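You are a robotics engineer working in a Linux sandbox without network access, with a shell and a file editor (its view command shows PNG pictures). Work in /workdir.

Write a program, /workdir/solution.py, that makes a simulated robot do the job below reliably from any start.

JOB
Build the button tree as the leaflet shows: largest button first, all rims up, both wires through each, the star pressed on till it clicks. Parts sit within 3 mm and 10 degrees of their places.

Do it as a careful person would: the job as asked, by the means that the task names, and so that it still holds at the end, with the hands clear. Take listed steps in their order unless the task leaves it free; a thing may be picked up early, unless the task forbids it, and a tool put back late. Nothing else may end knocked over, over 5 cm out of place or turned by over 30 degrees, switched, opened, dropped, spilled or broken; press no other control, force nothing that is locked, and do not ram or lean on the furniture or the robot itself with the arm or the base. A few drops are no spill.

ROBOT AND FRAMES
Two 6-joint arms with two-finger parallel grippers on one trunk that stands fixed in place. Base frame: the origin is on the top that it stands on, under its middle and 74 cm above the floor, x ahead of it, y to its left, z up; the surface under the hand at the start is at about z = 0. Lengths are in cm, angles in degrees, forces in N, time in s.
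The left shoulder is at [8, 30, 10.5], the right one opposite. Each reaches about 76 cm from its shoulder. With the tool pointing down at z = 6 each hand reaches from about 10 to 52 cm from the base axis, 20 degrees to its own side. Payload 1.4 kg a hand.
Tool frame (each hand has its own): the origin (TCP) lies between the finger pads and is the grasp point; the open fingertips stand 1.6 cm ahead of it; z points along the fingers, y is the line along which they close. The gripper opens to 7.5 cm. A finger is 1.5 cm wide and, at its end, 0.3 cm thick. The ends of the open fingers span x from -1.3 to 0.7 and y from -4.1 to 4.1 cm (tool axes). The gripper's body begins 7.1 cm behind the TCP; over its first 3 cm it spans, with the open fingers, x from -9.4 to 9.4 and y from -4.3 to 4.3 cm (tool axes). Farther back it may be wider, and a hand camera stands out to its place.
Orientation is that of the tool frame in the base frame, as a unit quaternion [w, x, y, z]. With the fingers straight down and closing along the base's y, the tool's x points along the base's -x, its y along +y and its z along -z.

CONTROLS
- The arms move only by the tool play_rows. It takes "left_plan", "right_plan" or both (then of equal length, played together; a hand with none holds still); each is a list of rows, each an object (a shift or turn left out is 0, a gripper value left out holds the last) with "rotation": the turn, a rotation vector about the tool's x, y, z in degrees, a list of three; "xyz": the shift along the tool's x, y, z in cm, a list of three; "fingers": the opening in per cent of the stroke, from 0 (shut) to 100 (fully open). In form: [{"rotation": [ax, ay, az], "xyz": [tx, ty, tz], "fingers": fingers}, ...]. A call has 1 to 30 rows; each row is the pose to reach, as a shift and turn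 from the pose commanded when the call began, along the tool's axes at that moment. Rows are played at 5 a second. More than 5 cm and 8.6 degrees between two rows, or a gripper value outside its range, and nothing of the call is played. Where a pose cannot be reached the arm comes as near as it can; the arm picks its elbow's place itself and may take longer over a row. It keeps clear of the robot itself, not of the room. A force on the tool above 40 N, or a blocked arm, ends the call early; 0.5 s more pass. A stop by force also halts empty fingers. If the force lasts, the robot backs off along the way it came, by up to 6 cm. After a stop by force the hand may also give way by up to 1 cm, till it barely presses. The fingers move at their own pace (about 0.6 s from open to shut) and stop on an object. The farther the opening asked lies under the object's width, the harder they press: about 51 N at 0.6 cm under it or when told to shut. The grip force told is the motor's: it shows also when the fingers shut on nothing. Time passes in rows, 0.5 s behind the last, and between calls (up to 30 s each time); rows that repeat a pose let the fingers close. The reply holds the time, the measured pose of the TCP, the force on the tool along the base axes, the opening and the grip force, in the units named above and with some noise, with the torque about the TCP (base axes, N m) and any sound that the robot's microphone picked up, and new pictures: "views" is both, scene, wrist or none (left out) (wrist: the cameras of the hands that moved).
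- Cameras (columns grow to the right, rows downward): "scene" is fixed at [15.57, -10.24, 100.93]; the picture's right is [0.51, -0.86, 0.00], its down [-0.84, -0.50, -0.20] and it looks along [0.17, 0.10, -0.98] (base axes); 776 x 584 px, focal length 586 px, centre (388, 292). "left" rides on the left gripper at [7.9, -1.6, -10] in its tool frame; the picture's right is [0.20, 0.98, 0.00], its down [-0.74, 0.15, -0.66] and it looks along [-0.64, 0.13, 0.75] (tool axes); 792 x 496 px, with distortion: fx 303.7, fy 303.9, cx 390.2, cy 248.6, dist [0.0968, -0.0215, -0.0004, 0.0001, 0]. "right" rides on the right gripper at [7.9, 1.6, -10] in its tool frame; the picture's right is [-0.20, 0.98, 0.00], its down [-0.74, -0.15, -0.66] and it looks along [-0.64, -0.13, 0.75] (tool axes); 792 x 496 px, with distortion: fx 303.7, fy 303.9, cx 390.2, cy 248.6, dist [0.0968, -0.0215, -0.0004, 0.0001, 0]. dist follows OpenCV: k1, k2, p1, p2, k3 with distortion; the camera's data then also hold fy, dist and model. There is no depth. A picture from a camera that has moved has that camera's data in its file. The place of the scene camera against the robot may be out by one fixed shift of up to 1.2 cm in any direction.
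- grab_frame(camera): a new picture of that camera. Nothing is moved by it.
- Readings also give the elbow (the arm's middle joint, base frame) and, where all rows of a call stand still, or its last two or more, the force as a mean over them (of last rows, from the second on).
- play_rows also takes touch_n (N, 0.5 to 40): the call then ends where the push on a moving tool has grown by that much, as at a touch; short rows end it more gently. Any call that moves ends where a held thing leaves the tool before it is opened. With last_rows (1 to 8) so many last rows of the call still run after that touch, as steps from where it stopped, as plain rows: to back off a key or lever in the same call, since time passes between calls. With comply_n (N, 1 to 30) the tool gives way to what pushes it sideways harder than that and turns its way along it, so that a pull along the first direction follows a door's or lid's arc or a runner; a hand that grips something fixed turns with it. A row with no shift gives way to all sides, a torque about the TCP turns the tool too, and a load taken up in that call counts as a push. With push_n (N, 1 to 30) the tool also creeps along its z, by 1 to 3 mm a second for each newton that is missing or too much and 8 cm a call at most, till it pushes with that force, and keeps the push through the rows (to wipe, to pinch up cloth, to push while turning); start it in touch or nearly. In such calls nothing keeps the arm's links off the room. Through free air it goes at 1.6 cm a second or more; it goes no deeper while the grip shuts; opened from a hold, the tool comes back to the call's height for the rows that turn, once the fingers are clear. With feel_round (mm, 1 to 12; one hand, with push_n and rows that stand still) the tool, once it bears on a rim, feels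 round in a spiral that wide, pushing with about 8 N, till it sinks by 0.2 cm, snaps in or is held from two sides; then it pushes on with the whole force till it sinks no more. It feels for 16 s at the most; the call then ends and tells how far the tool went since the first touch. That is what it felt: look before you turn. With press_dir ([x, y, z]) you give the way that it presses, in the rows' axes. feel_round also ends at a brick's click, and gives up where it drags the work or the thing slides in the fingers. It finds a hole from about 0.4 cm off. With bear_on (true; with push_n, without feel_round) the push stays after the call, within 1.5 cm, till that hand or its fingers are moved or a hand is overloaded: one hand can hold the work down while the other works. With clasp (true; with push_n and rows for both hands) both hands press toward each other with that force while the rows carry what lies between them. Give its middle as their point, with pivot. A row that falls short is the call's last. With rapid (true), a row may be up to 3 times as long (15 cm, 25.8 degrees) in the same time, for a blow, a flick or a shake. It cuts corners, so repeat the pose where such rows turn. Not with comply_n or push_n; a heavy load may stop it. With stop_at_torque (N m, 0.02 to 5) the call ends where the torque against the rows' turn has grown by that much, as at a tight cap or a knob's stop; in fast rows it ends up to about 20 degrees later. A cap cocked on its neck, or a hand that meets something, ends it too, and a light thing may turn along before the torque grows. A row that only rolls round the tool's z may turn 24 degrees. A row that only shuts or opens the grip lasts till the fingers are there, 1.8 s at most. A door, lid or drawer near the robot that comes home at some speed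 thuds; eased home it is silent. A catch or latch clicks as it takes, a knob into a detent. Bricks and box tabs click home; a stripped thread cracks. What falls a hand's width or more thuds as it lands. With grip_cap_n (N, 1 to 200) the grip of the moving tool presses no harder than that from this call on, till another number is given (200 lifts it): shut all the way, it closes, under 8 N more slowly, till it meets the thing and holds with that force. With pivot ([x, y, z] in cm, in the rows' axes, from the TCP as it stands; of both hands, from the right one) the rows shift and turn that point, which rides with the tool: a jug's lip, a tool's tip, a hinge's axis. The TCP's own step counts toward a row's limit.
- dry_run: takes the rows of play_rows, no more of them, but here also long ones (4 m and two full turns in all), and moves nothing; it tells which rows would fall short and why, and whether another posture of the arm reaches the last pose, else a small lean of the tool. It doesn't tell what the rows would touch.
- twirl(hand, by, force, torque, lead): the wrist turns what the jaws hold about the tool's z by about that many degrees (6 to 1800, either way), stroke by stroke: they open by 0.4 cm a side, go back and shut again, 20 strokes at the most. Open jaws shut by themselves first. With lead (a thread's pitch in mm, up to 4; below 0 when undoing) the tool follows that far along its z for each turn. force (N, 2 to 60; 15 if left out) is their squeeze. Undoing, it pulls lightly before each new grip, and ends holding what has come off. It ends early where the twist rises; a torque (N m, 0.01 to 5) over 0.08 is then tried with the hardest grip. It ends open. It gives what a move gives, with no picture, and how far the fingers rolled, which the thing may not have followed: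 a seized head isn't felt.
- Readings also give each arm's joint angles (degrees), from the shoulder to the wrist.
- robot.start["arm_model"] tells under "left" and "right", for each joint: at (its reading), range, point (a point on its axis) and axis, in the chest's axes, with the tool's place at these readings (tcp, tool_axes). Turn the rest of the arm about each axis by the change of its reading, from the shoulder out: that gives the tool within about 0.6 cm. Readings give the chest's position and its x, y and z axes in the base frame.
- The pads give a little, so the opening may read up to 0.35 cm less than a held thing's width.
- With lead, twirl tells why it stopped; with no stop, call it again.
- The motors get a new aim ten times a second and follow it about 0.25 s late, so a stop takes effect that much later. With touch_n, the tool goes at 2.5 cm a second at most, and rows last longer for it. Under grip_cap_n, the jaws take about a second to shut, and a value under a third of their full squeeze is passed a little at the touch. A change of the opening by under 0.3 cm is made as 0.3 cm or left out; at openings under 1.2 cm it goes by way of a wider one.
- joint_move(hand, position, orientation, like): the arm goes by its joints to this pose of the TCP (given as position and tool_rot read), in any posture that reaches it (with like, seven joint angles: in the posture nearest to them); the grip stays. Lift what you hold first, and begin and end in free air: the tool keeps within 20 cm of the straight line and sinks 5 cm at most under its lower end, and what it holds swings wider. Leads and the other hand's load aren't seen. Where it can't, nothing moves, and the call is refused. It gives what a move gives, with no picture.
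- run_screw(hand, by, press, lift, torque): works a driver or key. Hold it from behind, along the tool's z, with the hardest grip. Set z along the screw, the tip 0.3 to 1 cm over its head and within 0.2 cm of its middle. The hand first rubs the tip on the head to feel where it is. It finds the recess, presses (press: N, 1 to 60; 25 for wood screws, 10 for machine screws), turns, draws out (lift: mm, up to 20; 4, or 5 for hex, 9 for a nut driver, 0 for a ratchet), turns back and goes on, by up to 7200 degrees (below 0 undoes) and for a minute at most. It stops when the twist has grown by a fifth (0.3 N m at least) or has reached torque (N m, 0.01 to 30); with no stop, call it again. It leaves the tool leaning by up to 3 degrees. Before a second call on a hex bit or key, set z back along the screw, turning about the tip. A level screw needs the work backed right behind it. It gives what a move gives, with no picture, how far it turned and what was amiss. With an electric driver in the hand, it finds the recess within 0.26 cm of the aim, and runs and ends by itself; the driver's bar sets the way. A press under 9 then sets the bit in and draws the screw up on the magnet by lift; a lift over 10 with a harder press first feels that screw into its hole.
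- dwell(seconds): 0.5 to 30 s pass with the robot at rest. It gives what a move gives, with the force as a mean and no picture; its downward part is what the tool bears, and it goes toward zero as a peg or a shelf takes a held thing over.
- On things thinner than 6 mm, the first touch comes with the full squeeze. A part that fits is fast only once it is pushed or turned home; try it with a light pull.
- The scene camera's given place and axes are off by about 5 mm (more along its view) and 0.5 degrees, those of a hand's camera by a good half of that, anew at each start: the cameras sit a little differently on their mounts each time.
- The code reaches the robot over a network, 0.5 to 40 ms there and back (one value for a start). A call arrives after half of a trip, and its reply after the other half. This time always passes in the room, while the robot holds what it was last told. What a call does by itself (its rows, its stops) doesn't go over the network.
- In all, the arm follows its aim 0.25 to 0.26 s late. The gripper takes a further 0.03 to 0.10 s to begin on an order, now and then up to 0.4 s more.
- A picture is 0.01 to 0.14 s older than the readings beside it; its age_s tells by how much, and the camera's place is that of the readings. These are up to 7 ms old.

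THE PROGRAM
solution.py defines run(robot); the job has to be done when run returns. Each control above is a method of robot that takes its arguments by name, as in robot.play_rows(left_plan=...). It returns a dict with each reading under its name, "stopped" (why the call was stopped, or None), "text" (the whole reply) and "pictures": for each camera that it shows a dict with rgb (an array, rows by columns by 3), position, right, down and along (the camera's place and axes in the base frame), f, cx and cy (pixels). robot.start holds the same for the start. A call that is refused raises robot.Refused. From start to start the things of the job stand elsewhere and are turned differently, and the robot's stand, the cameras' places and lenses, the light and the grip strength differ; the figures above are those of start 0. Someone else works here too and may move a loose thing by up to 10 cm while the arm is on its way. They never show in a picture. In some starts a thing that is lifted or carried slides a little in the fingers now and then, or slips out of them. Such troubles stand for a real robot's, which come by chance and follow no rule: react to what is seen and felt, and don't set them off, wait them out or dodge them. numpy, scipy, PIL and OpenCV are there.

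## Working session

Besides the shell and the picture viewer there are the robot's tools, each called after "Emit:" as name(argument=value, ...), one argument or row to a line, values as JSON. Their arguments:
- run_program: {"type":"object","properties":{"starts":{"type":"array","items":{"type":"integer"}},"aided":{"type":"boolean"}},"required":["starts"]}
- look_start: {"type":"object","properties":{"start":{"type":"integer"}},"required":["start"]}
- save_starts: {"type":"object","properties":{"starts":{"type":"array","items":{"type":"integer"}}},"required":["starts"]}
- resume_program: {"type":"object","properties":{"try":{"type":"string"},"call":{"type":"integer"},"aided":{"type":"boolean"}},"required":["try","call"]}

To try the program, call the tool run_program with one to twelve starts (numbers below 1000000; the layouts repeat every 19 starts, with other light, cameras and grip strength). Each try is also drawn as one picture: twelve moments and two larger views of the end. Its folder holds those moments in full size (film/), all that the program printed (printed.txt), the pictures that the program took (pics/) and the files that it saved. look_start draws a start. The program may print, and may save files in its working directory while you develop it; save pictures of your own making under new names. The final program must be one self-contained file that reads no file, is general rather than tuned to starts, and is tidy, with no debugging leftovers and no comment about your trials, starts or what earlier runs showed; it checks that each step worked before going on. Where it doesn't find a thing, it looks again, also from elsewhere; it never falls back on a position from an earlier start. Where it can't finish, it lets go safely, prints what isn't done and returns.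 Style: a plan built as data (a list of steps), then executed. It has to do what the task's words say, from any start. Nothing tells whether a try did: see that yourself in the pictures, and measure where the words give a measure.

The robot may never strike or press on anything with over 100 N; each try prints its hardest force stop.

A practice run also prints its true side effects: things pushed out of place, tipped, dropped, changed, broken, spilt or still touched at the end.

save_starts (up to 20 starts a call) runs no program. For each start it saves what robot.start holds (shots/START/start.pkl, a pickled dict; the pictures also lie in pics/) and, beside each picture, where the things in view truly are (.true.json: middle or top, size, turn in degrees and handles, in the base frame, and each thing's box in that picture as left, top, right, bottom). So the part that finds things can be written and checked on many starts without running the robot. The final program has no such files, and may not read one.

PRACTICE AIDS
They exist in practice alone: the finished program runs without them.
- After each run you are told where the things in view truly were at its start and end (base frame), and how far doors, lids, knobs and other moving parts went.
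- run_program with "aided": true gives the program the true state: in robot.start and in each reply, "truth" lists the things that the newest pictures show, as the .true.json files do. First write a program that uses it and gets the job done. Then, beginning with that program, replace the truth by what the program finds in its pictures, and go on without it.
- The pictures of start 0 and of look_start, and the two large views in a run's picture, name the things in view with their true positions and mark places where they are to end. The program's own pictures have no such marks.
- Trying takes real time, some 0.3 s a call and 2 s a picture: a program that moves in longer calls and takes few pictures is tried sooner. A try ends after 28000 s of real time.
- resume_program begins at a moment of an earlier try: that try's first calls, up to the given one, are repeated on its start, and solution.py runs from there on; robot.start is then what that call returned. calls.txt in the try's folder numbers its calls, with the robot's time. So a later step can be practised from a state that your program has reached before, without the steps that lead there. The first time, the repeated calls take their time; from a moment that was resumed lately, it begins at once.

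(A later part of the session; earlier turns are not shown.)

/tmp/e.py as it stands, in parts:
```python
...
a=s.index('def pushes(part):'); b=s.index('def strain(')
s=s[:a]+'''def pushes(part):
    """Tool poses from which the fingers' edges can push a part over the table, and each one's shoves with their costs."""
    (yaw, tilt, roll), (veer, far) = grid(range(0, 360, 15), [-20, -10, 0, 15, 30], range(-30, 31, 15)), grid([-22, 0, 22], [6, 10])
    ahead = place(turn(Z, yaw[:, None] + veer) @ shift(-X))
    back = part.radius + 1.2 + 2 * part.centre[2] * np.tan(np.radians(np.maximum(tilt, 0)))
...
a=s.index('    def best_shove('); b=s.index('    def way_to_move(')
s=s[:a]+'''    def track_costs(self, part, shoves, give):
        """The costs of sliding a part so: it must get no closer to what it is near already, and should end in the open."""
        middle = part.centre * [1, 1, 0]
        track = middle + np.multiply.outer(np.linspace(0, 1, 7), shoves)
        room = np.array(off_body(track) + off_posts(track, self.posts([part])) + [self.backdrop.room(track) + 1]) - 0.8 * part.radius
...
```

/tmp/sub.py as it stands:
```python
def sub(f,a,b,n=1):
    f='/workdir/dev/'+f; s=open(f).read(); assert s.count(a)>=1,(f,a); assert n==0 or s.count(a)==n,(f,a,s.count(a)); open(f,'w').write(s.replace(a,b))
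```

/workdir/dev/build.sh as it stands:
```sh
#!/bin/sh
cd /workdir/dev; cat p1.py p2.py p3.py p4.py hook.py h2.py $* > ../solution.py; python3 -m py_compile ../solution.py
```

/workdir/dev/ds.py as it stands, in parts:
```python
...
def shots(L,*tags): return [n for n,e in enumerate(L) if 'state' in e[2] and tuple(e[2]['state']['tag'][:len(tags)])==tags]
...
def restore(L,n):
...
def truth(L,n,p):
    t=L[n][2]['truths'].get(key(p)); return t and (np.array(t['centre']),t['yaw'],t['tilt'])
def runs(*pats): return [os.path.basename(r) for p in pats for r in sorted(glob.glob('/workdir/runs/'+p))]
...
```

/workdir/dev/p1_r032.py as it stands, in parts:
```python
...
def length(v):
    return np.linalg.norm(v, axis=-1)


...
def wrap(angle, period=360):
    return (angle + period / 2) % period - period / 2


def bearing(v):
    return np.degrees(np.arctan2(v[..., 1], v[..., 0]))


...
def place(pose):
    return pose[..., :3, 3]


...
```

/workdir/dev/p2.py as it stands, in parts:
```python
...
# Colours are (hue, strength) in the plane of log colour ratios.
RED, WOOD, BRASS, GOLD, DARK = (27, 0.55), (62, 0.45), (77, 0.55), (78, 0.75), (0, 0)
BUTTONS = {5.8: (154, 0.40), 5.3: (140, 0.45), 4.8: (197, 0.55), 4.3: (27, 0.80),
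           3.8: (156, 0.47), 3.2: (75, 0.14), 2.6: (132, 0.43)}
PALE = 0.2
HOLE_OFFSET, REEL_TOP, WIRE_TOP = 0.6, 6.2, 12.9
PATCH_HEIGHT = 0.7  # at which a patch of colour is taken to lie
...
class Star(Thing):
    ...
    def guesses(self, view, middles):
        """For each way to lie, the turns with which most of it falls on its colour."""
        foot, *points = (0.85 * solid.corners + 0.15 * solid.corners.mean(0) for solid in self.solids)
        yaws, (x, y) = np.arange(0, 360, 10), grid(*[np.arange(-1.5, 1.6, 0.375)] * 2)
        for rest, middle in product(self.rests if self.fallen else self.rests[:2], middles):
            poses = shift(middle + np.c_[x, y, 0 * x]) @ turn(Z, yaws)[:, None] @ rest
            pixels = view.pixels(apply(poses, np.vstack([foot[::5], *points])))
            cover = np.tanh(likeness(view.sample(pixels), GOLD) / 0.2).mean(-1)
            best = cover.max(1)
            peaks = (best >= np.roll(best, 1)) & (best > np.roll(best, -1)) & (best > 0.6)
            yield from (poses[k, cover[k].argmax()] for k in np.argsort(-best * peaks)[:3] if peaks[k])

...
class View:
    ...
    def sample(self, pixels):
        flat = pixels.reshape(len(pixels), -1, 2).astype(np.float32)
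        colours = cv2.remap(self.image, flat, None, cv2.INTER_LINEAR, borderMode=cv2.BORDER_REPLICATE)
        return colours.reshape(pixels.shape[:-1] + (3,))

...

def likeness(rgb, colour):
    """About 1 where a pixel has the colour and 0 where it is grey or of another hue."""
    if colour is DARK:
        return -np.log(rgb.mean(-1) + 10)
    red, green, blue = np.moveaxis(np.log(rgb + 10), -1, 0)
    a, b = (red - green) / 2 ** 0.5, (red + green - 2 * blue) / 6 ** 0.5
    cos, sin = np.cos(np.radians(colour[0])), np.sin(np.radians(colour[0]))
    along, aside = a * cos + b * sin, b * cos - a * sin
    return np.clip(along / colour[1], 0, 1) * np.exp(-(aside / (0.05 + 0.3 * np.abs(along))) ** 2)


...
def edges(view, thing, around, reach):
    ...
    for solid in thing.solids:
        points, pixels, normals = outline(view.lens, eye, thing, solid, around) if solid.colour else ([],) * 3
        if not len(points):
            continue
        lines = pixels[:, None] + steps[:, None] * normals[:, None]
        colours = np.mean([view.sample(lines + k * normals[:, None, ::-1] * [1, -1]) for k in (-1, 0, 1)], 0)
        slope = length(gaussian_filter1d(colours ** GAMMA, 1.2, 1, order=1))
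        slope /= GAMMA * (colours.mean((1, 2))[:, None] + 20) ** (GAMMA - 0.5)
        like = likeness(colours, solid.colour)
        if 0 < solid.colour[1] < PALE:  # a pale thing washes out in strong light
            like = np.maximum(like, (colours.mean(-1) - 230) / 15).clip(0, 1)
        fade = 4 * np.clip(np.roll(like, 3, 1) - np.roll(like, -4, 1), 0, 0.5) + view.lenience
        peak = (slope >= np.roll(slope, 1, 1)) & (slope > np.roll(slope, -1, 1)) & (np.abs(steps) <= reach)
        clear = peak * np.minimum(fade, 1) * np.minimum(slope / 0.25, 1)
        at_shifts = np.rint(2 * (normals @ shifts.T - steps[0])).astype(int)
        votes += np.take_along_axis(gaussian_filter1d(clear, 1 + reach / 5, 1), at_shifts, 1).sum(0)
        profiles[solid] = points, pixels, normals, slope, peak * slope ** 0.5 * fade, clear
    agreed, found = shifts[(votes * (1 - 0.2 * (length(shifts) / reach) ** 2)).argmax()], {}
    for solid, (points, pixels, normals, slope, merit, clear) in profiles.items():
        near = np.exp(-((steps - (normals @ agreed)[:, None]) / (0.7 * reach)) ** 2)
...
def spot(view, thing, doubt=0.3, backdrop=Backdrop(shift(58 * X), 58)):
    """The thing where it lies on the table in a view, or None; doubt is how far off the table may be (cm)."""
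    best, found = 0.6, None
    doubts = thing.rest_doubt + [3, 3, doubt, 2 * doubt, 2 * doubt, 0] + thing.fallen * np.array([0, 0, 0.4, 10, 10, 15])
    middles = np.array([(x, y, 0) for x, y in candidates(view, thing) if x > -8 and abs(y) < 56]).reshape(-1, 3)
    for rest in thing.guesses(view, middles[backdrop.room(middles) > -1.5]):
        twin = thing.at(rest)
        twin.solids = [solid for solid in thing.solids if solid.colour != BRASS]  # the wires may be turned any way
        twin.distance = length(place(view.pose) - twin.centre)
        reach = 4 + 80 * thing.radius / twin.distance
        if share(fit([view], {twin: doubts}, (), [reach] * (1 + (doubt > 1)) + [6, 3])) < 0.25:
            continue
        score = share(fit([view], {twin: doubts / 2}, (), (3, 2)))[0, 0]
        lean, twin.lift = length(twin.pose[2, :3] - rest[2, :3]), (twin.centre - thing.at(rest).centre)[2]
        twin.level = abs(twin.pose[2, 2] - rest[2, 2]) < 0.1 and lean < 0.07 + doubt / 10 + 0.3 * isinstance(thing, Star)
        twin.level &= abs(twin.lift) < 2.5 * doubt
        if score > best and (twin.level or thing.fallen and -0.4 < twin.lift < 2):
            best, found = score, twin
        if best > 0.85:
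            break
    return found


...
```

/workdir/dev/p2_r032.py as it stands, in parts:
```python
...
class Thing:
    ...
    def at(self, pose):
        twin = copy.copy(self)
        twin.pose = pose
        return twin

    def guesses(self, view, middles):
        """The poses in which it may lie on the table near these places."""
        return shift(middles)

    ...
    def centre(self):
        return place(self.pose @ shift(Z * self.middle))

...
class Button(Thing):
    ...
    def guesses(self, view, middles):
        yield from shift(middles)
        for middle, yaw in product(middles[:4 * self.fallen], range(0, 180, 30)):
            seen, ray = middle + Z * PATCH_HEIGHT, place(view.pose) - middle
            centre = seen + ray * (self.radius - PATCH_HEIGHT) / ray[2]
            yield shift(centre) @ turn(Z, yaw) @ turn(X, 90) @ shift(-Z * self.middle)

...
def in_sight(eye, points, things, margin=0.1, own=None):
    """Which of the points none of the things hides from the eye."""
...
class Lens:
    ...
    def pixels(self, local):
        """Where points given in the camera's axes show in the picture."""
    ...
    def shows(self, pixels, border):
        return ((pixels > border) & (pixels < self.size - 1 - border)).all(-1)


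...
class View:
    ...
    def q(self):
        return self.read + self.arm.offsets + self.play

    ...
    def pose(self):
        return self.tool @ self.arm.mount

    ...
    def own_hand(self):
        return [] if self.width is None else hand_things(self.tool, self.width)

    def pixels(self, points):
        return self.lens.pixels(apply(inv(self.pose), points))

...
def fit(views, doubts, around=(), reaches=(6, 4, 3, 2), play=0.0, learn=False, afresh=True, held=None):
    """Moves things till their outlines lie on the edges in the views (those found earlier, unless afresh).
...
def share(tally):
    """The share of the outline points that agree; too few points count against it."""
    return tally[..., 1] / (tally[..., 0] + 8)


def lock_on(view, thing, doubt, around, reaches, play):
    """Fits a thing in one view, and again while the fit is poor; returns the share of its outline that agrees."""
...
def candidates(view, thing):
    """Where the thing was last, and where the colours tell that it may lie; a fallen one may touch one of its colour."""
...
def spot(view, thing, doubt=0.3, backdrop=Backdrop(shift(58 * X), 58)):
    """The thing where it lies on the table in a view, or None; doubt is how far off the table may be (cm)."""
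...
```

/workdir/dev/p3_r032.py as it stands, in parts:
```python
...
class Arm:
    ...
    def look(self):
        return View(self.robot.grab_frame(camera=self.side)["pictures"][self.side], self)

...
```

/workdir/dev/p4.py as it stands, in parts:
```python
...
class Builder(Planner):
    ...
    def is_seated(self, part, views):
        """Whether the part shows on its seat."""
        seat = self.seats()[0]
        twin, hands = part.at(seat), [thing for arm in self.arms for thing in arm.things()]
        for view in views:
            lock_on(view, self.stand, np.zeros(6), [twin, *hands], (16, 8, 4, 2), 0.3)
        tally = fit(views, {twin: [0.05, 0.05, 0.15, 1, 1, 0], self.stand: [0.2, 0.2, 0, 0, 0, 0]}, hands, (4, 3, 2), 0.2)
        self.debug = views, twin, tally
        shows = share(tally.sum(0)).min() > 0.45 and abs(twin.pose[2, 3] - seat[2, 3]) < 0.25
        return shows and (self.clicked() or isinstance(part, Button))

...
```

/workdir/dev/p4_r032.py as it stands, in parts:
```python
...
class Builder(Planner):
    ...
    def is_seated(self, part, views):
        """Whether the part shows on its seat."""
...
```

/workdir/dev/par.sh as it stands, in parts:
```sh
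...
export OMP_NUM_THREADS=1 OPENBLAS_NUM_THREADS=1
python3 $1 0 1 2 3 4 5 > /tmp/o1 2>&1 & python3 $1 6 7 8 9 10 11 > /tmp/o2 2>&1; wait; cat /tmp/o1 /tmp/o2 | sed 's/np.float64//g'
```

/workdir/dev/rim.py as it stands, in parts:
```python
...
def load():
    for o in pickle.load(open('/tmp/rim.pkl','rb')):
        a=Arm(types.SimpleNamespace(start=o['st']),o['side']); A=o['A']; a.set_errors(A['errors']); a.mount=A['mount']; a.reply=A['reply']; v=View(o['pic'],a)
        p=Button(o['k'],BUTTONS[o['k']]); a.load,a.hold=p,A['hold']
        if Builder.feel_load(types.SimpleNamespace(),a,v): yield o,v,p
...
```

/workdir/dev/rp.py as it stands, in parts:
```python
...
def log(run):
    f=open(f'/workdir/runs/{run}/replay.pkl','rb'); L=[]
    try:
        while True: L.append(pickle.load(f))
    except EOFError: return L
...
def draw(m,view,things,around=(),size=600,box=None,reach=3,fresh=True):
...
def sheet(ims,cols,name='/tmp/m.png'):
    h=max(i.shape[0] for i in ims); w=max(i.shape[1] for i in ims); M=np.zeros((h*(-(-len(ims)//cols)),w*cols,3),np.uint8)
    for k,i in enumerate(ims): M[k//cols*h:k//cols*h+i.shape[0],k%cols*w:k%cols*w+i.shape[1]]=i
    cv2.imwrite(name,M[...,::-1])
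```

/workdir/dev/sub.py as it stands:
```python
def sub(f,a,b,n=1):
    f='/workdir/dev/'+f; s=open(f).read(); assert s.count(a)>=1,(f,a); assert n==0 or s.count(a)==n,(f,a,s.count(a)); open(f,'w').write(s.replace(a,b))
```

```bash
cd /workdir/dev && export OMP_NUM_THREADS=1 && cat > hs.py <<'E'
# hover shots of the star
from ds import *
for r,lo,hi in (('032_start402',496,542),('031_start316',370,425)):
    L=log(r)
    for n in range(lo,hi):
        S=L[n][2].get('state')
        if S and S['tag'][0] in('hover','view_of'):
            b=restore(L,n); a=[x for x in b.arms if x.side==L[n][1]['camera']][0]; v=a.look(); p=b.loose[-1]; t=truth(L,n,p); tw=spot(v,p,0.3,b.backdrop)
            print(r,n,S['tag'][:2],a.side,place(a.pose).round(1),a.q.round(),tw and (tw.centre.round(1),round(bearing(tw.pose[:3,2])),round(tw.distance,1),tw.level),t and t[0])
E
python3 hs.py | sed 's/array//g;s/np.float64//g;s/np.True_/T/' | cut -c1-190
```

```text
032_start402 499 ['hover', 'take'] right [ 20.6 -22.1   6.5] [ 25. -23.  46.  66. -10.  79.] None [ 22.  -23.5   0.9]
032_start402 502 ['view_of', 'search'] right [ 18.1 -19.3  11. ] [ 38. -28.  39.  75. -10.  80.] None [ 22.  -23.5   0.9]
032_start402 506 ['view_of', 'search'] left [23.9 -0.6 18.3] [-54.  -2.   7.  53. -17.  10.] (([ 21.9, -23.9,   1.1]), -54, (39.5), T) [ 22.  -23.5   0.9]
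032_start402 509 ['hover', 'take'] right [ 20.5 -22.6   6.5] [ 22. -24.  46.  66.  -9.  75.] None [ 22.  -23.5   0.9]
032_start402 512 ['view_of', 'search'] right [ 16.5 -19.5  10.7] [ 36. -30.  40.  75.  -5.  67.] (([ 21.7, -23.3,   0.8]), -54, (24.2), T) [ 22.  -23.5   0.9]
032_start402 514 ['hover', 'take'] right [ 20.3 -21.9   6.5] [ 25. -23.  46.  66.  -9.  78.] None [ 22.  -23.5   0.9]
032_start402 517 ['view_of', 'search'] right [ 17.6 -18.6  11.4] [ 35. -22.  35.  78.  -4.  69.] None [ 22.  -23.5   0.9]
032_start402 520 ['view_of', 'search'] left [27.  -0.  16.9] [-54.   1.   5.  53.  -5.   3.] None [ 22.  -23.5   0.9]
032_start402 523 ['view_of', 'search'] right [ 21.5 -39.6  11.2] [-39. -19.  33.  79.  22. -93.] (([ 21.7, -23.2,   0.8]), -52, (30.1), T) [ 22.  -23.5   0.9]
032_start402 526 ['hover', 'take'] right [ 20.7 -21.9   6.6] [ 25. -23.  46.  65.  -9.  75.] None [ 22.  -23.5   0.9]
032_start402 529 ['view_of', 'search'] right [ 18.  -20.1  10.5] [ 29. -26.  39.  75.  -3.  68.] (([ 21.7, -23.3,   0.8]), -54, (23.2), T) [ 22.  -23.5   0.9]
032_start402 531 ['hover', 'take'] right [ 20.4 -22.    6.5] [ 24. -23.  46.  66.  -9.  78.] None [ 22.  -23.5   0.9]
032_start402 534 ['view_of', 'search'] right [ 19.3 -19.9  11.3] [ 33. -27.  37.  73.  -8.  63.] (([ 21.8, -23.3,   0.8]), -54, (23.2), T) [ 22.  -23.5   0.9]
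032_start402 536 ['hover', 'take'] right [ 20.5 -22.    6.6] [ 24. -23.  46.  66.  -9.  77.] None [ 22.  -23.5   0.9]
032_start402 539 ['view_of', 'search'] right [ 17.1 -20.2  11. ] [ 35. -28.  39.  76.  -7.  67.] (([ 21.7, -23.3,   0.8]), -55, (23.9), T) [ 22.  -23.5   0.9]
031_start316 393 ['hover', 'take'] left [15.4 -5.8  6.7] [-77.  11.  15.  43.  -0.  -2.] None [15.4 -7.9  0.9]
031_start316 396 ['view_of', 'search'] left [20.3  9.1 19.2] [-59. -12.   7.  76.  -1.   3.] (([15.9, -7.6,  1. ]), -88, (35.6), T) [15.4 -7.9  0.9]
031_start316 398 ['hover', 'take'] left [15.9 -5.6  6.8] [-77.  10.  15.  43.   1.  -0.] None [15.4 -7.9  0.9]
031_start316 401 ['view_of', 'search'] left [16.2 -3.2 11. ] [-75.  17.  -4.  70.  -5.  17.] (([15.6, -7.9,  1.1]), -89, (23.7), T) [15.4 -7.9  0.9]
031_start316 403 ['hover', 'take'] left [15.6 -5.9  6.5] [-78.  11.  14.  43.   1.  -0.] None [15.4 -7.9  0.9]
031_start316 406 ['view_of', 'search'] left [18.9  4.7 19.3] [-68. -11.   8.  68.   1.  11.] (([15.9, -7.9,  1.1]), -88, (33.6), T) [15.4 -7.9  0.9]
031_start316 408 ['hover', 'take'] left [15.8 -5.9  6.7] [-77.  11.  14.  43.   1.  -1.] None [15.4 -7.9  0.9]
031_start316 411 ['view_of', 'search'] left [17.1 -1.5 14.6] [-76.   3.   6.  62.   0.  20.] (([15.8, -7.9,  1.2]), -88, (26.9), T) [15.4 -7.9  0.9]
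031_start316 413 ['hover', 'take'] left [15.7 -5.9  6.7] [-78.  11.  14.  44.   1.  -0.] None [15.4 -7.9  0.9]
031_start316 416 ['view_of', 'search'] left [18.4  4.6 19.4] [-71. -10.   7.  69.   5.   8.] (([15.9, -7.9,  1.1]), -89, (33.5), T) [15.4 -7.9  0.9]
031_start316 418 ['hover', 'take'] left [15.7 -5.9  6.8] [-77.  11.  14.  43.  -1.   0.] None [15.4 -7.9  0.9]
031_start316 421 ['view_of', 'search'] left [16.5 -3.4 12.2] [-77.  12.   0.  64.   0.  12.] (([15.7, -7.9,  1.1]), -89, (24.0), T) [15.4 -7.9  0.9]
031_start316 424 ['hover', 'take'] right [15.7 -7.1  6.8] [ 67.  -3.  30.  54.   2. -11.] (([15.4, -7.2,  1.1]), -88, (17.4), T) [15.4 -7.9  0.9]
```

```bash
cd /workdir/dev && export OMP_NUM_THREADS=1 && cat > sb.py <<'E'
# bench for is_seated: python3 sb.py mk RUNS | run
from ds import *
import multiprocessing as mp
def mk(r):
    L=log(r); ns=shots(L,'<listcomp>','check') or shots(L,'check')
    for n in ns[::2]:
        if L[n][2].get('truths'): pickle.dump([L[0],L[n],L[n+1]],open(f'/workdir/sb/{r}_{n}.pkl','wb'))
def job(f):
    L=pickle.load(open(f,'rb')); b=restore(L,1); p=b.loose[0]; t=truth(L,2,p); b.arms[0].heard.append('snap')
    true=abs(t[0][2]-b.stand.top-(0.4 if isinstance(p,Button) else 2.3))<.15
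    r=b.is_seated(p,[a.look() for a in b.arms]); T=b.debug[2]
    return os.path.basename(f)[:-4],true,bool(r),share(T.sum(0)).min(),share(T)[:,1].min()
if __name__=='__main__':
    if sys.argv[1]=='mk': os.makedirs('/workdir/sb',exist_ok=True); [mk(r) for r in runs(*sys.argv[2:])]
    else:
        R=mp.Pool(2).map(job,sorted(glob.glob('/workdir/sb/*.pkl')),1)
        print(len(R),'wrong',[(n,t,round(s,2),round(u,2)) for n,t,r,s,u in R if t!=r]); print('true',np.percentile([s for n,t,r,s,u in R if t],[0,2,10,50]),'stand',np.percentile([u for n,t,r,s,u in R if t],[0,2,10,50]),'false',[round(s,2) for n,t,r,s,u in R if not t])
E
python3 sb.py mk '030*' '031*' '032*' && time python3 sb.py run | sed 's/np.float64//g'
```

```text
234 wrong [('031_start319_429', np.True_, (0.43), (0.26)), ('032_start402_328', np.True_, (0.34), (0.19))]
true [0.34 0.55 0.64 0.73] stand [0.19 0.43 0.59 0.68] false [(0.24), (0.11)]
real	0m53.379s
user	1m43.030s
sys	0m1.554s
```

```bash
cd /workdir/dev && export OMP_NUM_THREADS=1 && cat > hs2.py <<'E'
from ds import *
ims=[]
for r,n,m in (('032_start402',509,508),('031_start316',403,402),('032_start402',502,508),('032_start402',520,508)):
    L=log(r); b=restore(L,n); a=[x for x in b.arms if x.side==L[n][1]['camera']][0]; v=a.look(); p=b.loose[-1]; t=truth(L,n,p)
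    c=np.array(list(candidates(v,p))); print(r,n,'cands',c.round(1).tolist())
    mid=np.c_[c,0*c[:,0]]; mid=mid[length(mid-t[0])<5]; best=None
    for g in p.guesses(v,mid):
        tw=p.at(g); d=p.rest_doubt+[3,3,.3,.6,.6,0]; reach=4+80*p.radius/length(place(v.pose)-tw.centre)
        s1=share(fit([v],{tw:d},(),[reach,6,3]))[0,0]; s2=share(fit([v],{tw:d/2},(),(3,2)))[0,0]
        print('  ',round(bearing(g[:3,2])),round(g[2,2],1),'->',round(bearing(tw.pose[:3,2])),tw.centre.round(1),round(s1,2),round(s2,2),'lean',length(tw.pose[2,:3]-g[2,:3]).round(2),(tw.pose[2,2]-g[2,2]).round(2))
        if best is None or s2>best[0]: best=s2,tw
    px=v.pixels(t[0][None])[0]; R=4*304/length(place(v.pose)-t[0])
    ims.append(draw(v,[best[1]] if best else [],(),box=np.r_[px-R,px+R],size=400))
sheet(ims,4)
E
python3 hs2.py | sed 's/np.float64//g' | cut -c1-190
```

```text
032_start402 509 cands [[21.9, -23.9], [21.6, -23.0]]
   -40 -0.2 -> -49 [ 21.7 -23.2   0.2] 0.48 0.49 lean 0.43 -0.37
   30 -0.2 -> 35 [ 20.7 -22.7   1.2] 0.15 0.16 lean 0.02 -0.01
   -70 -0.2 -> -65 [ 21.5 -23.5   0.7] 0.37 0.4 lean 0.22 -0.21
   -30 -0.2 -> -39 [ 21.  -22.3   0.8] 0.16 0.2 lean 0.15 -0.04
   -70 -0.2 -> -77 [ 20.9 -22.8   0.5] 0.21 0.22 lean 0.16 -0.11
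   30 -0.2 -> 32 [ 20.6 -22.6   0.7] 0.15 0.15 lean 0.05 -0.03
   0 1.0 -> 67 [ 21.2 -22.6   1.9] 0.33 0.38 lean 0.1 -0.0
   0 1.0 -> 67 [ 21.2 -22.6   1.9] 0.33 0.38 lean 0.1 -0.0
   0 1.0 -> -157 [ 21.3 -22.9   1.6] 0.4 0.41 lean 0.02 -0.0
   0 1.0 -> 116 [ 20.9 -22.1   2. ] 0.24 0.34 lean 0.37 -0.07
   0 1.0 -> 116 [ 20.9 -22.1   2. ] 0.24 0.34 lean 0.37 -0.07
   0 1.0 -> 122 [ 21.  -22.3   2. ] 0.29 0.32 lean 0.24 -0.03
031_start316 403 cands [[15.6, -7.9], [15.9, -8.2]]
   -100 -0.2 -> -86 [15.7 -7.9  1. ] 0.64 0.64 lean 0.31 -0.25
   -70 -0.2 -> -62 [16.4 -8.   0.5] 0.44 0.43 lean 0.33 -0.3
   0 -0.2 -> -2 [15.7 -7.   1.1] 0.24 0.24 lean 0.14 -0.03
   -100 -0.2 -> -94 [15.7 -7.3  1. ] 0.29 0.3 lean 0.19 -0.1
   -70 -0.2 -> -63 [16.3 -7.7  0.4] 0.21 0.27 lean 0.16 -0.15
   -50 -0.2 -> -55 [16.  -7.2  0.7] 0.21 0.22 lean 0.07 -0.05
   0 1.0 -> 84 [15.9 -6.7  1.9] 0.26 0.27 lean 0.16 -0.01
   0 1.0 -> 84 [15.9 -6.7  1.9] 0.26 0.27 lean 0.16 -0.01
   0 1.0 -> 146 [15.7 -6.8  1.4] 0.19 0.23 lean 0.03 -0.0
   0 1.0 -> 131 [15.9 -7.5  1.8] 0.41 0.4 lean 0.12 -0.01
   0 1.0 -> 131 [15.9 -7.5  1.8] 0.41 0.4 lean 0.12 -0.01
   0 1.0 -> 92 [16.  -6.9  2. ] 0.32 0.34 lean 0.36 -0.06
032_start402 502 cands [[21.8, -23.3], [63.2, -11.3], [21.6, -23.0]]
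   -40 -0.2 -> -45 [ 21.4 -22.6   0.7] 0.24 0.29 lean 0.17 -0.15
   -70 -0.2 -> -74 [ 21.  -22.5   0.6] 0.25 0.27 lean 0.18 -0.12
   -100 -0.2 -> -93 [ 20.7 -21.6   1.2] 0.14 0.15 lean 0.19 0.02
   -30 -0.2 -> -40 [ 20.8 -22.2   1. ] 0.18 0.18 lean 0.21 0.01
   -70 -0.2 -> -73 [ 21.2 -23.    0.5] 0.22 0.22 lean 0.09 -0.05
   40 -0.2 -> 36 [ 20.8 -22.8   0.7] 0.2 0.21 lean 0.14 -0.13
   0 1.0 -> 97 [ 20.8 -21.8   1.7] 0.38 0.41 lean 0.21 -0.02
   0 1.0 -> 97 [ 20.8 -21.8   1.7] 0.38 0.41 lean 0.21 -0.02
   0 1.0 -> 101 [ 21.3 -22.4   1.6] 0.28 0.38 lean 0.31 -0.05
   0 1.0 -> 99 [ 20.8 -21.8   1.7] 0.36 0.39 lean 0.2 -0.02
   0 1.0 -> 99 [ 20.8 -21.8   1.7] 0.36 0.39 lean 0.2 -0.02
   0 1.0 -> 117 [ 21.  -22.2   1.7] 0.42 0.47 lean 0.41 -0.08
032_start402 520 cands [[21.7, -23.3], [72.5, 0.9], [61.5, -15.7], [21.7, -23.8]]
   -100 -0.2 -> -97 [ 20.9 -24.    0.7] 0.4 0.42 lean 0.18 -0.17
   -80 -0.2 -> -76 [ 21.4 -23.9   0.8] 0.53 0.6 lean 0.24 -0.2
   -60 -0.2 -> -68 [ 21.6 -24.    0.7] 0.67 0.68 lean 0.28 -0.18
   -70 -0.2 -> -75 [ 21.5 -24.1   0.7] 0.58 0.6 lean 0.17 -0.16
   -100 -0.2 -> -97 [ 21.  -24.1   0.7] 0.41 0.42 lean 0.18 -0.17
   -170 -0.2 -> -170 [ 21.7 -22.6   1.3] 0.22 0.22 lean 0.14 0.11
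   0 1.0 -> 39 [ 20.6 -22.2   1.8] 0.17 0.16 lean 0.1 -0.01
   0 1.0 -> 39 [ 20.6 -22.2   1.8] 0.17 0.16 lean 0.1 -0.01
   0 1.0 -> 56 [ 20.6 -22.    1.8] 0.16 0.18 lean 0.06 -0.0
   0 1.0 -> 166 [ 21.  -23.7   1.9] 0.27 0.28 lean 0.14 -0.01
   0 1.0 -> 166 [ 21.  -23.7   1.9] 0.27 0.28 lean 0.14 -0.01
   0 1.0 -> 89 [ 21.2 -23.5   2. ] 0.32 0.32 lean 0.09 -0.0
```

View /tmp/m.png

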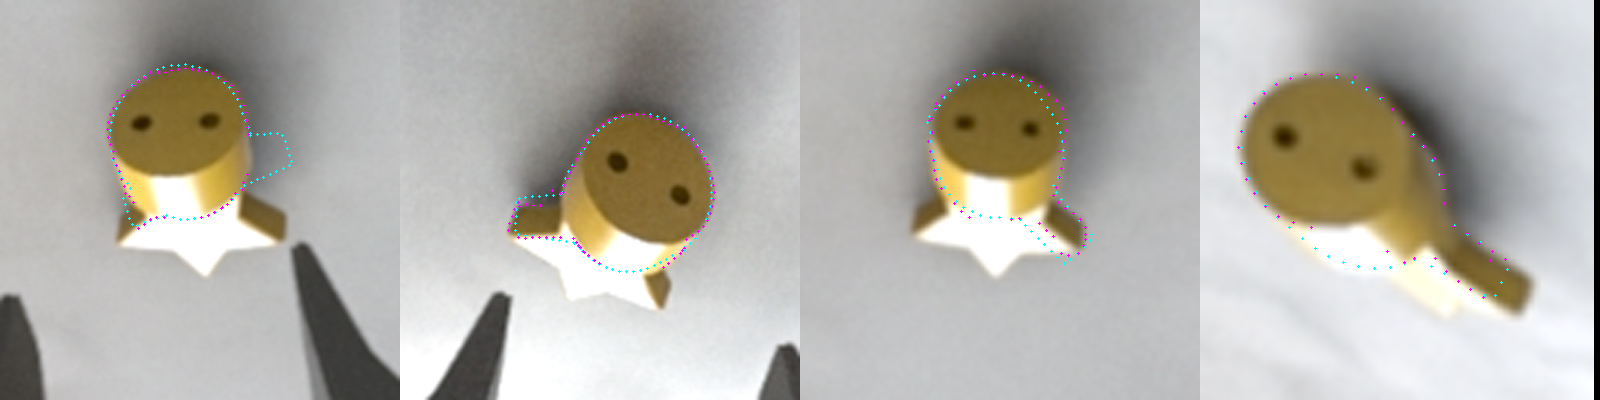

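```bash
cd /workdir/dev && export OMP_NUM_THREADS=1 && cat > stb.py <<'E'
# bench for spotting the star: python3 stb.py mk RUNS | run
from ds import *
import multiprocessing as mp
def mk(r):
    L=log(r); sv=[n for n,e in enumerate(L) if 'state' in e[2] and 'survey' in e[2]['state']['tag']]
    after=min(n for n,e in enumerate(L) if 'state' in e[2] and n>sv[-1]); A=L[after][2]['state']
    for n,e in enumerate(L):
        S=e[2].get('state'); t=[t for t in e[2].get('truth') or [] if t['name']=='tree star']
        if S and t and S['tag'][0] in('hover','view_of') and t[0]['centre'][2]<1.5 and (len(S['loose'])==1 or n in sv[::2]):
            if n in sv:
                for k in S['arms']: S['arms'][k].update(errors=A['arms'][k]['errors'],mount=A['arms'][k]['mount'])
                S['backdrop']=A['backdrop']
            pickle.dump([L[0],e],open(f'/workdir/stb/{r}_{n}_{S["tag"][0]}.pkl','wb'))
def job(f):
    L=pickle.load(open(f,'rb')); b=restore(L,1); p=b.loose[-1]; t=truth(L,1,p); a=[x for x in b.arms if x.side==L[1][1]['camera']][0]; v=a.look()
    px=v.pixels(t[0][None])
    if not v.lens.shows(px,25).all() or not in_sight(place(v.pose),t[0][None],v.own_hand()+([b.stand] if b.stand.pose is not None else []),1.5).all(): return None
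    tw=spot(v,p,0.3,b.backdrop); d=length(place(v.pose)-t[0])
    return os.path.basename(f)[:-4],d,tw is not None,tw and length((tw.centre-t[0])[:2]),tw and abs(wrap(bearing(tw.pose[:3,0])-t[1],180))
if __name__=='__main__':
    if sys.argv[1]=='mk': os.makedirs('/workdir/stb',exist_ok=True); [mk(r) for r in runs(*sys.argv[2:])]
    else:
        R=[r for r in mp.Pool(2).map(job,sorted(glob.glob('/workdir/stb/*.pkl')),1) if r]
        for lo,hi in((0,21),(21,32),(32,45),(45,99)):
            G=[r for r in R if lo<=r[1]<hi]; F=np.array([r[3:] for r in G if r[2]]).reshape(-1,2)
            print(lo,len(G),'found',len(F),'xy',np.percentile(F[:,0],[50,90,100]),'yaw',np.percentile(F[:,1],[50,90,100]),'bad',((F[:,0]>1.2)|(F[:,1]>12)).sum())
        print([r[0] for r in R if r[1]<21 and not r[2]])
E
python3 stb.py mk '030*' '031*' '032*' && time python3 stb.py run
```

```text
0 31 found 30 xy [0.36 0.71 0.95] yaw [0.59 2.78 5.73] bad 0
21 11 found 9 xy [0.34 0.38 0.39] yaw [0.33 0.59 0.66] bad 0
32 32 found 29 xy [0.76 1.17 1.64] yaw [0.68 2.01 7.1 ] bad 3
45 34 found 23 xy [0.57 1.33 2.43] yaw [0.97 2.01 3.99] bad 3
['030_start306_464_hover']
real	0m27.822s
user	0m52.563s
sys	0m1.615s
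```

```bash
cd /workdir/dev && export OMP_NUM_THREADS=1 && sed -i 's/else \[\]),1\.5)/else []),0.3)/' stb.py && echo before && python3 stb.py run && grep -n "PALE" p2.py && python3 - <<'E'
from sub import sub
sub('p2.py','''RED, WOOD, BRASS, GOLD, DARK = (27, 0.55), (62, 0.45), (77, 0.55), (78, 0.75), (0, 0)''','''RED, WOOD, BRASS, GOLD, CREAM, DARK = (27, 0.55), (62, 0.45), (77, 0.55), (78, 0.75), (75, 0.14), (0, 0)''')
sub('p2.py','''3.2: (75, 0.14), 2.6''','''3.2: CREAM, 2.6''')
sub('p2.py','''PALE = 0.2
''','''GLARE = {CREAM: 1.0, GOLD: 0.5}  # colours that wash out in strong light, and what white then counts for them
''')
sub('p2.py','''        like = likeness(colours, solid.colour)
        if 0 < solid.colour[1] < PALE:  # a pale thing washes out in strong light
            like = np.maximum(like, (colours.mean(-1) - 230) / 15).clip(0, 1)
''','''        like = likeness(colours, solid.colour, glare=True)
''')
sub('p2.py','''def likeness(rgb, colour):''','''def likeness(rgb, colour, glare=False):''')
sub('p2.py','''    return np.clip(along / colour[1], 0, 1) * np.exp(-(aside / (0.05 + 0.3 * np.abs(along))) ** 2)
''','''    like = np.clip(along / colour[1], 0, 1) * np.exp(-(aside / (0.05 + 0.3 * np.abs(along))) ** 2)
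    return np.maximum(like, GLARE.get(colour, 0) * np.clip((rgb.mean(-1) - 230) / 15, 0, 1)) if glare else like
''')
sub('p2.py','''np.tanh(likeness(view.sample(pixels), GOLD) / 0.2).mean(-1)''','''np.tanh(likeness(view.sample(pixels), GOLD, glare=True) / 0.2).mean(-1)''')
E
echo after; python3 stb.py run
```

```text
before
0 52 found 38 xy [0.29 0.71 0.95] yaw [0.53 2.75 5.73] bad 0
21 13 found 11 xy [0.34 0.39 0.4 ] yaw [0.35 0.7  2.52] bad 0
32 33 found 30 xy [0.76 1.16 1.64] yaw [0.71 1.98 7.1 ] bad 3
45 56 found 39 xy [0.55 0.94 2.43] yaw [1.16 2.96 7.8 ] bad 3
['030_start306_464_hover', '031_start316_393_hover', '031_start316_398_hover', '031_start316_403_hover', '031_start316_408_hover', '031_start316_413_hover', '031_start316_418_hover', '032_start402_499_hover', '032_start402_509_hover', '032_start402_514_hover', '032_start402_526_hover', '032_start402_531_hover', '032_start402_536_hover', '032_start402_556_hover']
9:PALE = 0.2
437:        if 0 < solid.colour[1] < PALE:  # a pale thing washes out in strong light
after
0 52 found 50 xy [0.28 0.7  0.95] yaw [0.46 2.15 5.73] bad 0
21 13 found 12 xy [0.34 0.4  0.4 ] yaw [0.34 0.73 2.52] bad 0
32 33 found 32 xy [0.67 1.13 1.64] yaw [0.71 1.94 7.1 ] bad 3
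45 56 found 40 xy [0.55 1.01 2.43] yaw [1.17 3.57 7.8 ] bad 3
['030_start306_464_hover', '032_start402_526_hover']
```

```bash
cd /workdir/dev && export OMP_NUM_THREADS=1 && python3 - <<'E'
from sub import sub
sub('p4.py','''            lock_on(view, self.stand, np.zeros(6), [twin, *hands], (16, 8, 4, 2), 0.3)''','''            lock_on(view, self.stand, np.zeros(6), [twin, *hands], (30, 16, 8, 4, 2), 0.5)''')
E
python3 sb.py run | sed 's/np.float64//g'; mkdir -p ../mb_old; mv ../mb/031_start314_*treestar.pkl ../mb_old/; python3 mb.py mk '032*'; python3 mb.py run treestar
```

```text
234 wrong []
true [0.51 0.6  0.66 0.73] stand [0.44 0.53 0.61 0.69] false [(0.24), (0.12)]
treestar 247 fail 1 gross 4 xy [0.06 0.1  0.12] z [0.45] tilt [0.3 0.7 1.1] yaw [2.7 6.7] sh [0.58 0.66 0.76] first [0.06 0.11 0.18] min sh [0.72 0.56 0.42] own stand [0.6  0.66]
[('023_start118_495_tree', 0, 4), ('031_start313_504_tree', 1, 0)]
```

```bash
cd /workdir/dev && export OMP_NUM_THREADS=1 && sed -i "s/^for r,n,m in .*/for r,n,m in (('032_start402',526,0),('030_start306',464,0)):/" hs2.py && python3 hs2.py | sed 's/np.float64//g' | cut -c1-150 | grep -v " 1.0 ->"
```

```text
032_start402 526 cands [[21.7, -23.2], [21.5, -23.0]]
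   -40 -0.2 -> -43 [ 21.2 -22.5   0.7] 0.2 0.23 lean 0.18 -0.12
   -70 -0.2 -> -70 [ 21.  -22.7   0.9] 0.2 0.17 lean 0.17 -0.08
   30 -0.2 -> 30 [ 20.7 -22.7   0.5] 0.16 0.18 lean 0.17 -0.16
   -30 -0.2 -> -41 [ 21.1 -22.4   0.8] 0.19 0.22 lean 0.14 -0.08
   -70 -0.2 -> -77 [ 20.8 -22.6   0.6] 0.21 0.23 lean 0.11 -0.08
   30 -0.2 -> 33 [ 20.6 -22.6   0.6] 0.13 0.17 lean 0.08 -0.08
030_start306 464 cands [[15.4, -13.3], [15.7, -12.7]]
   -80 -0.2 -> -76 [ 15.7 -13.    0.9] 0.89 0.92 lean 0.22 -0.13
   90 -0.2 -> 92 [ 15.8 -12.2   1.3] 0.19 0.18 lean 0.18 0.12
   120 -0.2 -> 119 [ 15.5 -12.4   1.2] 0.22 0.23 lean 0.08 0.02
   -80 -0.2 -> -76 [ 15.7 -13.    0.9] 0.89 0.92 lean 0.22 -0.13
   90 -0.2 -> 92 [ 15.7 -12.3   1.3] 0.22 0.2 lean 0.24 0.2
   120 -0.2 -> 118 [ 15.5 -12.3   1. ] 0.15 0.23 lean 0.09 0.02
```

View /tmp/m.png

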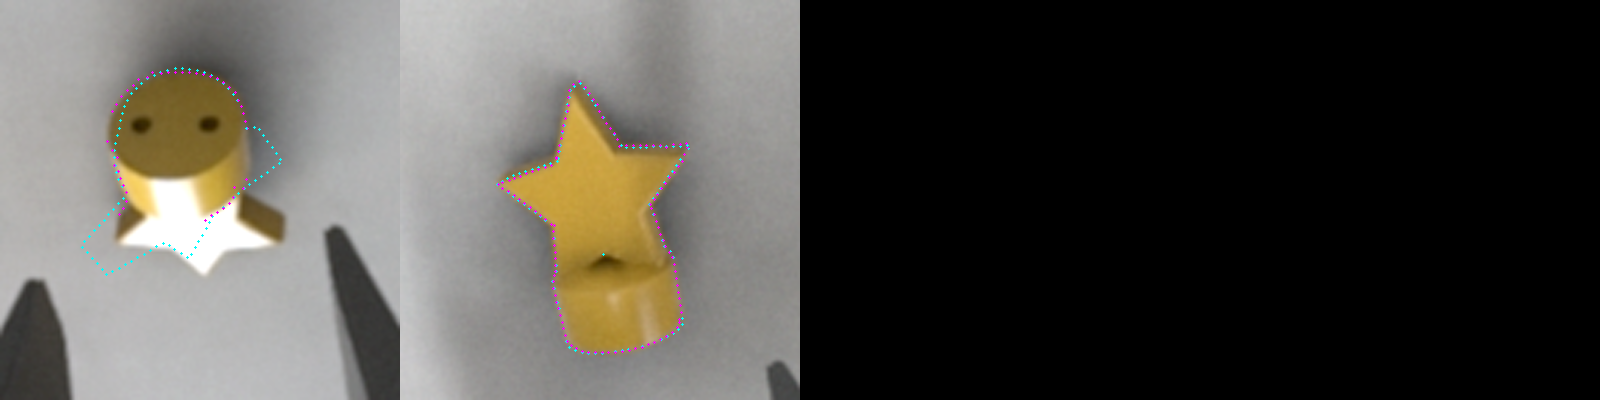

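```bash
cd /workdir/dev && export OMP_NUM_THREADS=1 && python3 - <<'E'
from sub import sub
sub('p2.py','''            best = cover.max(1)
''','''            best = gaussian_filter1d(cover.max(1), 1, mode="wrap")
''')
sub('p2.py','''abs(twin.pose[2, 2] - rest[2, 2]) < 0.1 and''','''abs(twin.pose[2, 2] - rest[2, 2]) < 0.15 and''')
E
python3 stb.py run; sed -i 's/gaussian_filter1d(cover.max(1), 1, mode/gaussian_filter1d(cover.max(1), 0.6, mode/' p2.py; python3 stb.py run; cat x_drop.py; cat x_star.py | head -40
```

```text
0 52 found 51 xy [0.29 0.7  0.95] yaw [0.47 2.29 5.73] bad 0
21 13 found 12 xy [0.35 0.42 0.45] yaw [0.33 0.73 2.52] bad 0
32 33 found 32 xy [0.67 1.13 1.64] yaw [0.66 1.94 7.1 ] bad 3
45 56 found 37 xy [0.55 1.09 2.43] yaw [1.14 3.79 7.8 ] bad 3
['032_start402_526_hover']
0 52 found 51 xy [0.29 0.7  0.95] yaw [0.47 2.29 5.73] bad 0
21 13 found 12 xy [0.34 0.4  0.45] yaw [0.34 0.73 2.52] bad 0
32 33 found 32 xy [0.67 1.13 1.64] yaw [0.71 1.94 7.1 ] bad 3
45 56 found 39 xy [0.55 1.09 2.43] yaw [1.18 3.73 7.8 ] bad 3
['032_start402_526_hover']

# practice only: opens the fingers now and then while a part is carried
DROP=np.random.default_rng(); _tv=Arm.travel; DROPS={}
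def travel(s,way,width=None):
    p=s.load
    if p and DROPS.get(p,0)<2 and DROP.random()<(.55 if isinstance(p,Button) else .35):
        DROPS[p]=DROPS.get(p,0)+1
        q=np.vstack([sweep(a,b,1) for a,b in zip([s.q]+way,way)]); k=min(len(q)-1,int(DROP.uniform(.15,1.15)*len(q)))
        _tv(s,list(q[:k:8])+[q[k]]); at=place(s.pose@s.hold); s.grip(min(7.5,s.width+1.2)); TAP.dwell(seconds=2)
        o=TAP.grab_frame(camera='scene'); seen=[t for t in o['truth'] if key(p) in(t['size'][0],t['name'])]; st=np.array(TAP.truth["tree stand"]["centre"])
        say('DROP',p.name,'from',at,'stand',length((at-st)[:2]).round(1),'to',[(t['centre'],t['tilt'],'stand %.1f'%length((t['centre']-st)[:2])) for t in seen])
        raise Trouble('dropped')
    _tv(s,way,width)
Arm.travel=travel

# practice only: goes straight to the star
_mp=make_plan
def make_plan(b):
    P=_mp(b); del b.loose[:-1]
    b.loose=[Button(*k) for k in BUTTONS.items()]+b.loose
    return [P[0],Step('star',b.loose[-1],[b.fetch])]
```

```bash
cd /workdir/dev && export OMP_NUM_THREADS=1 && python3 - <<'E'
from sub import sub
sub('p2.py','''gaussian_filter1d(cover.max(1), 0.6, mode="wrap")''','cover.max(1)')
E
for d in ../runs/032*; do echo $d $(grep -c "meeting" $d/say.txt) $(grep -c "put_aside" $d/say.txt) $(grep -c "above False" $d/say.txt); done; ./build.sh x_drop.py; echo built
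```

```text
../runs/032_start310 2 0 0
../runs/032_start314 1 0 0
../runs/032_start400 1 0 0
../runs/032_start401 1 1 0
../runs/032_start402 1 1 0
../runs/032_start403 1 0 0
../runs/032_start404 1 0 0
../runs/032_start406 1 0 0
../runs/032_start407 5 4 4
../runs/032_start408 2 0 1
built
```

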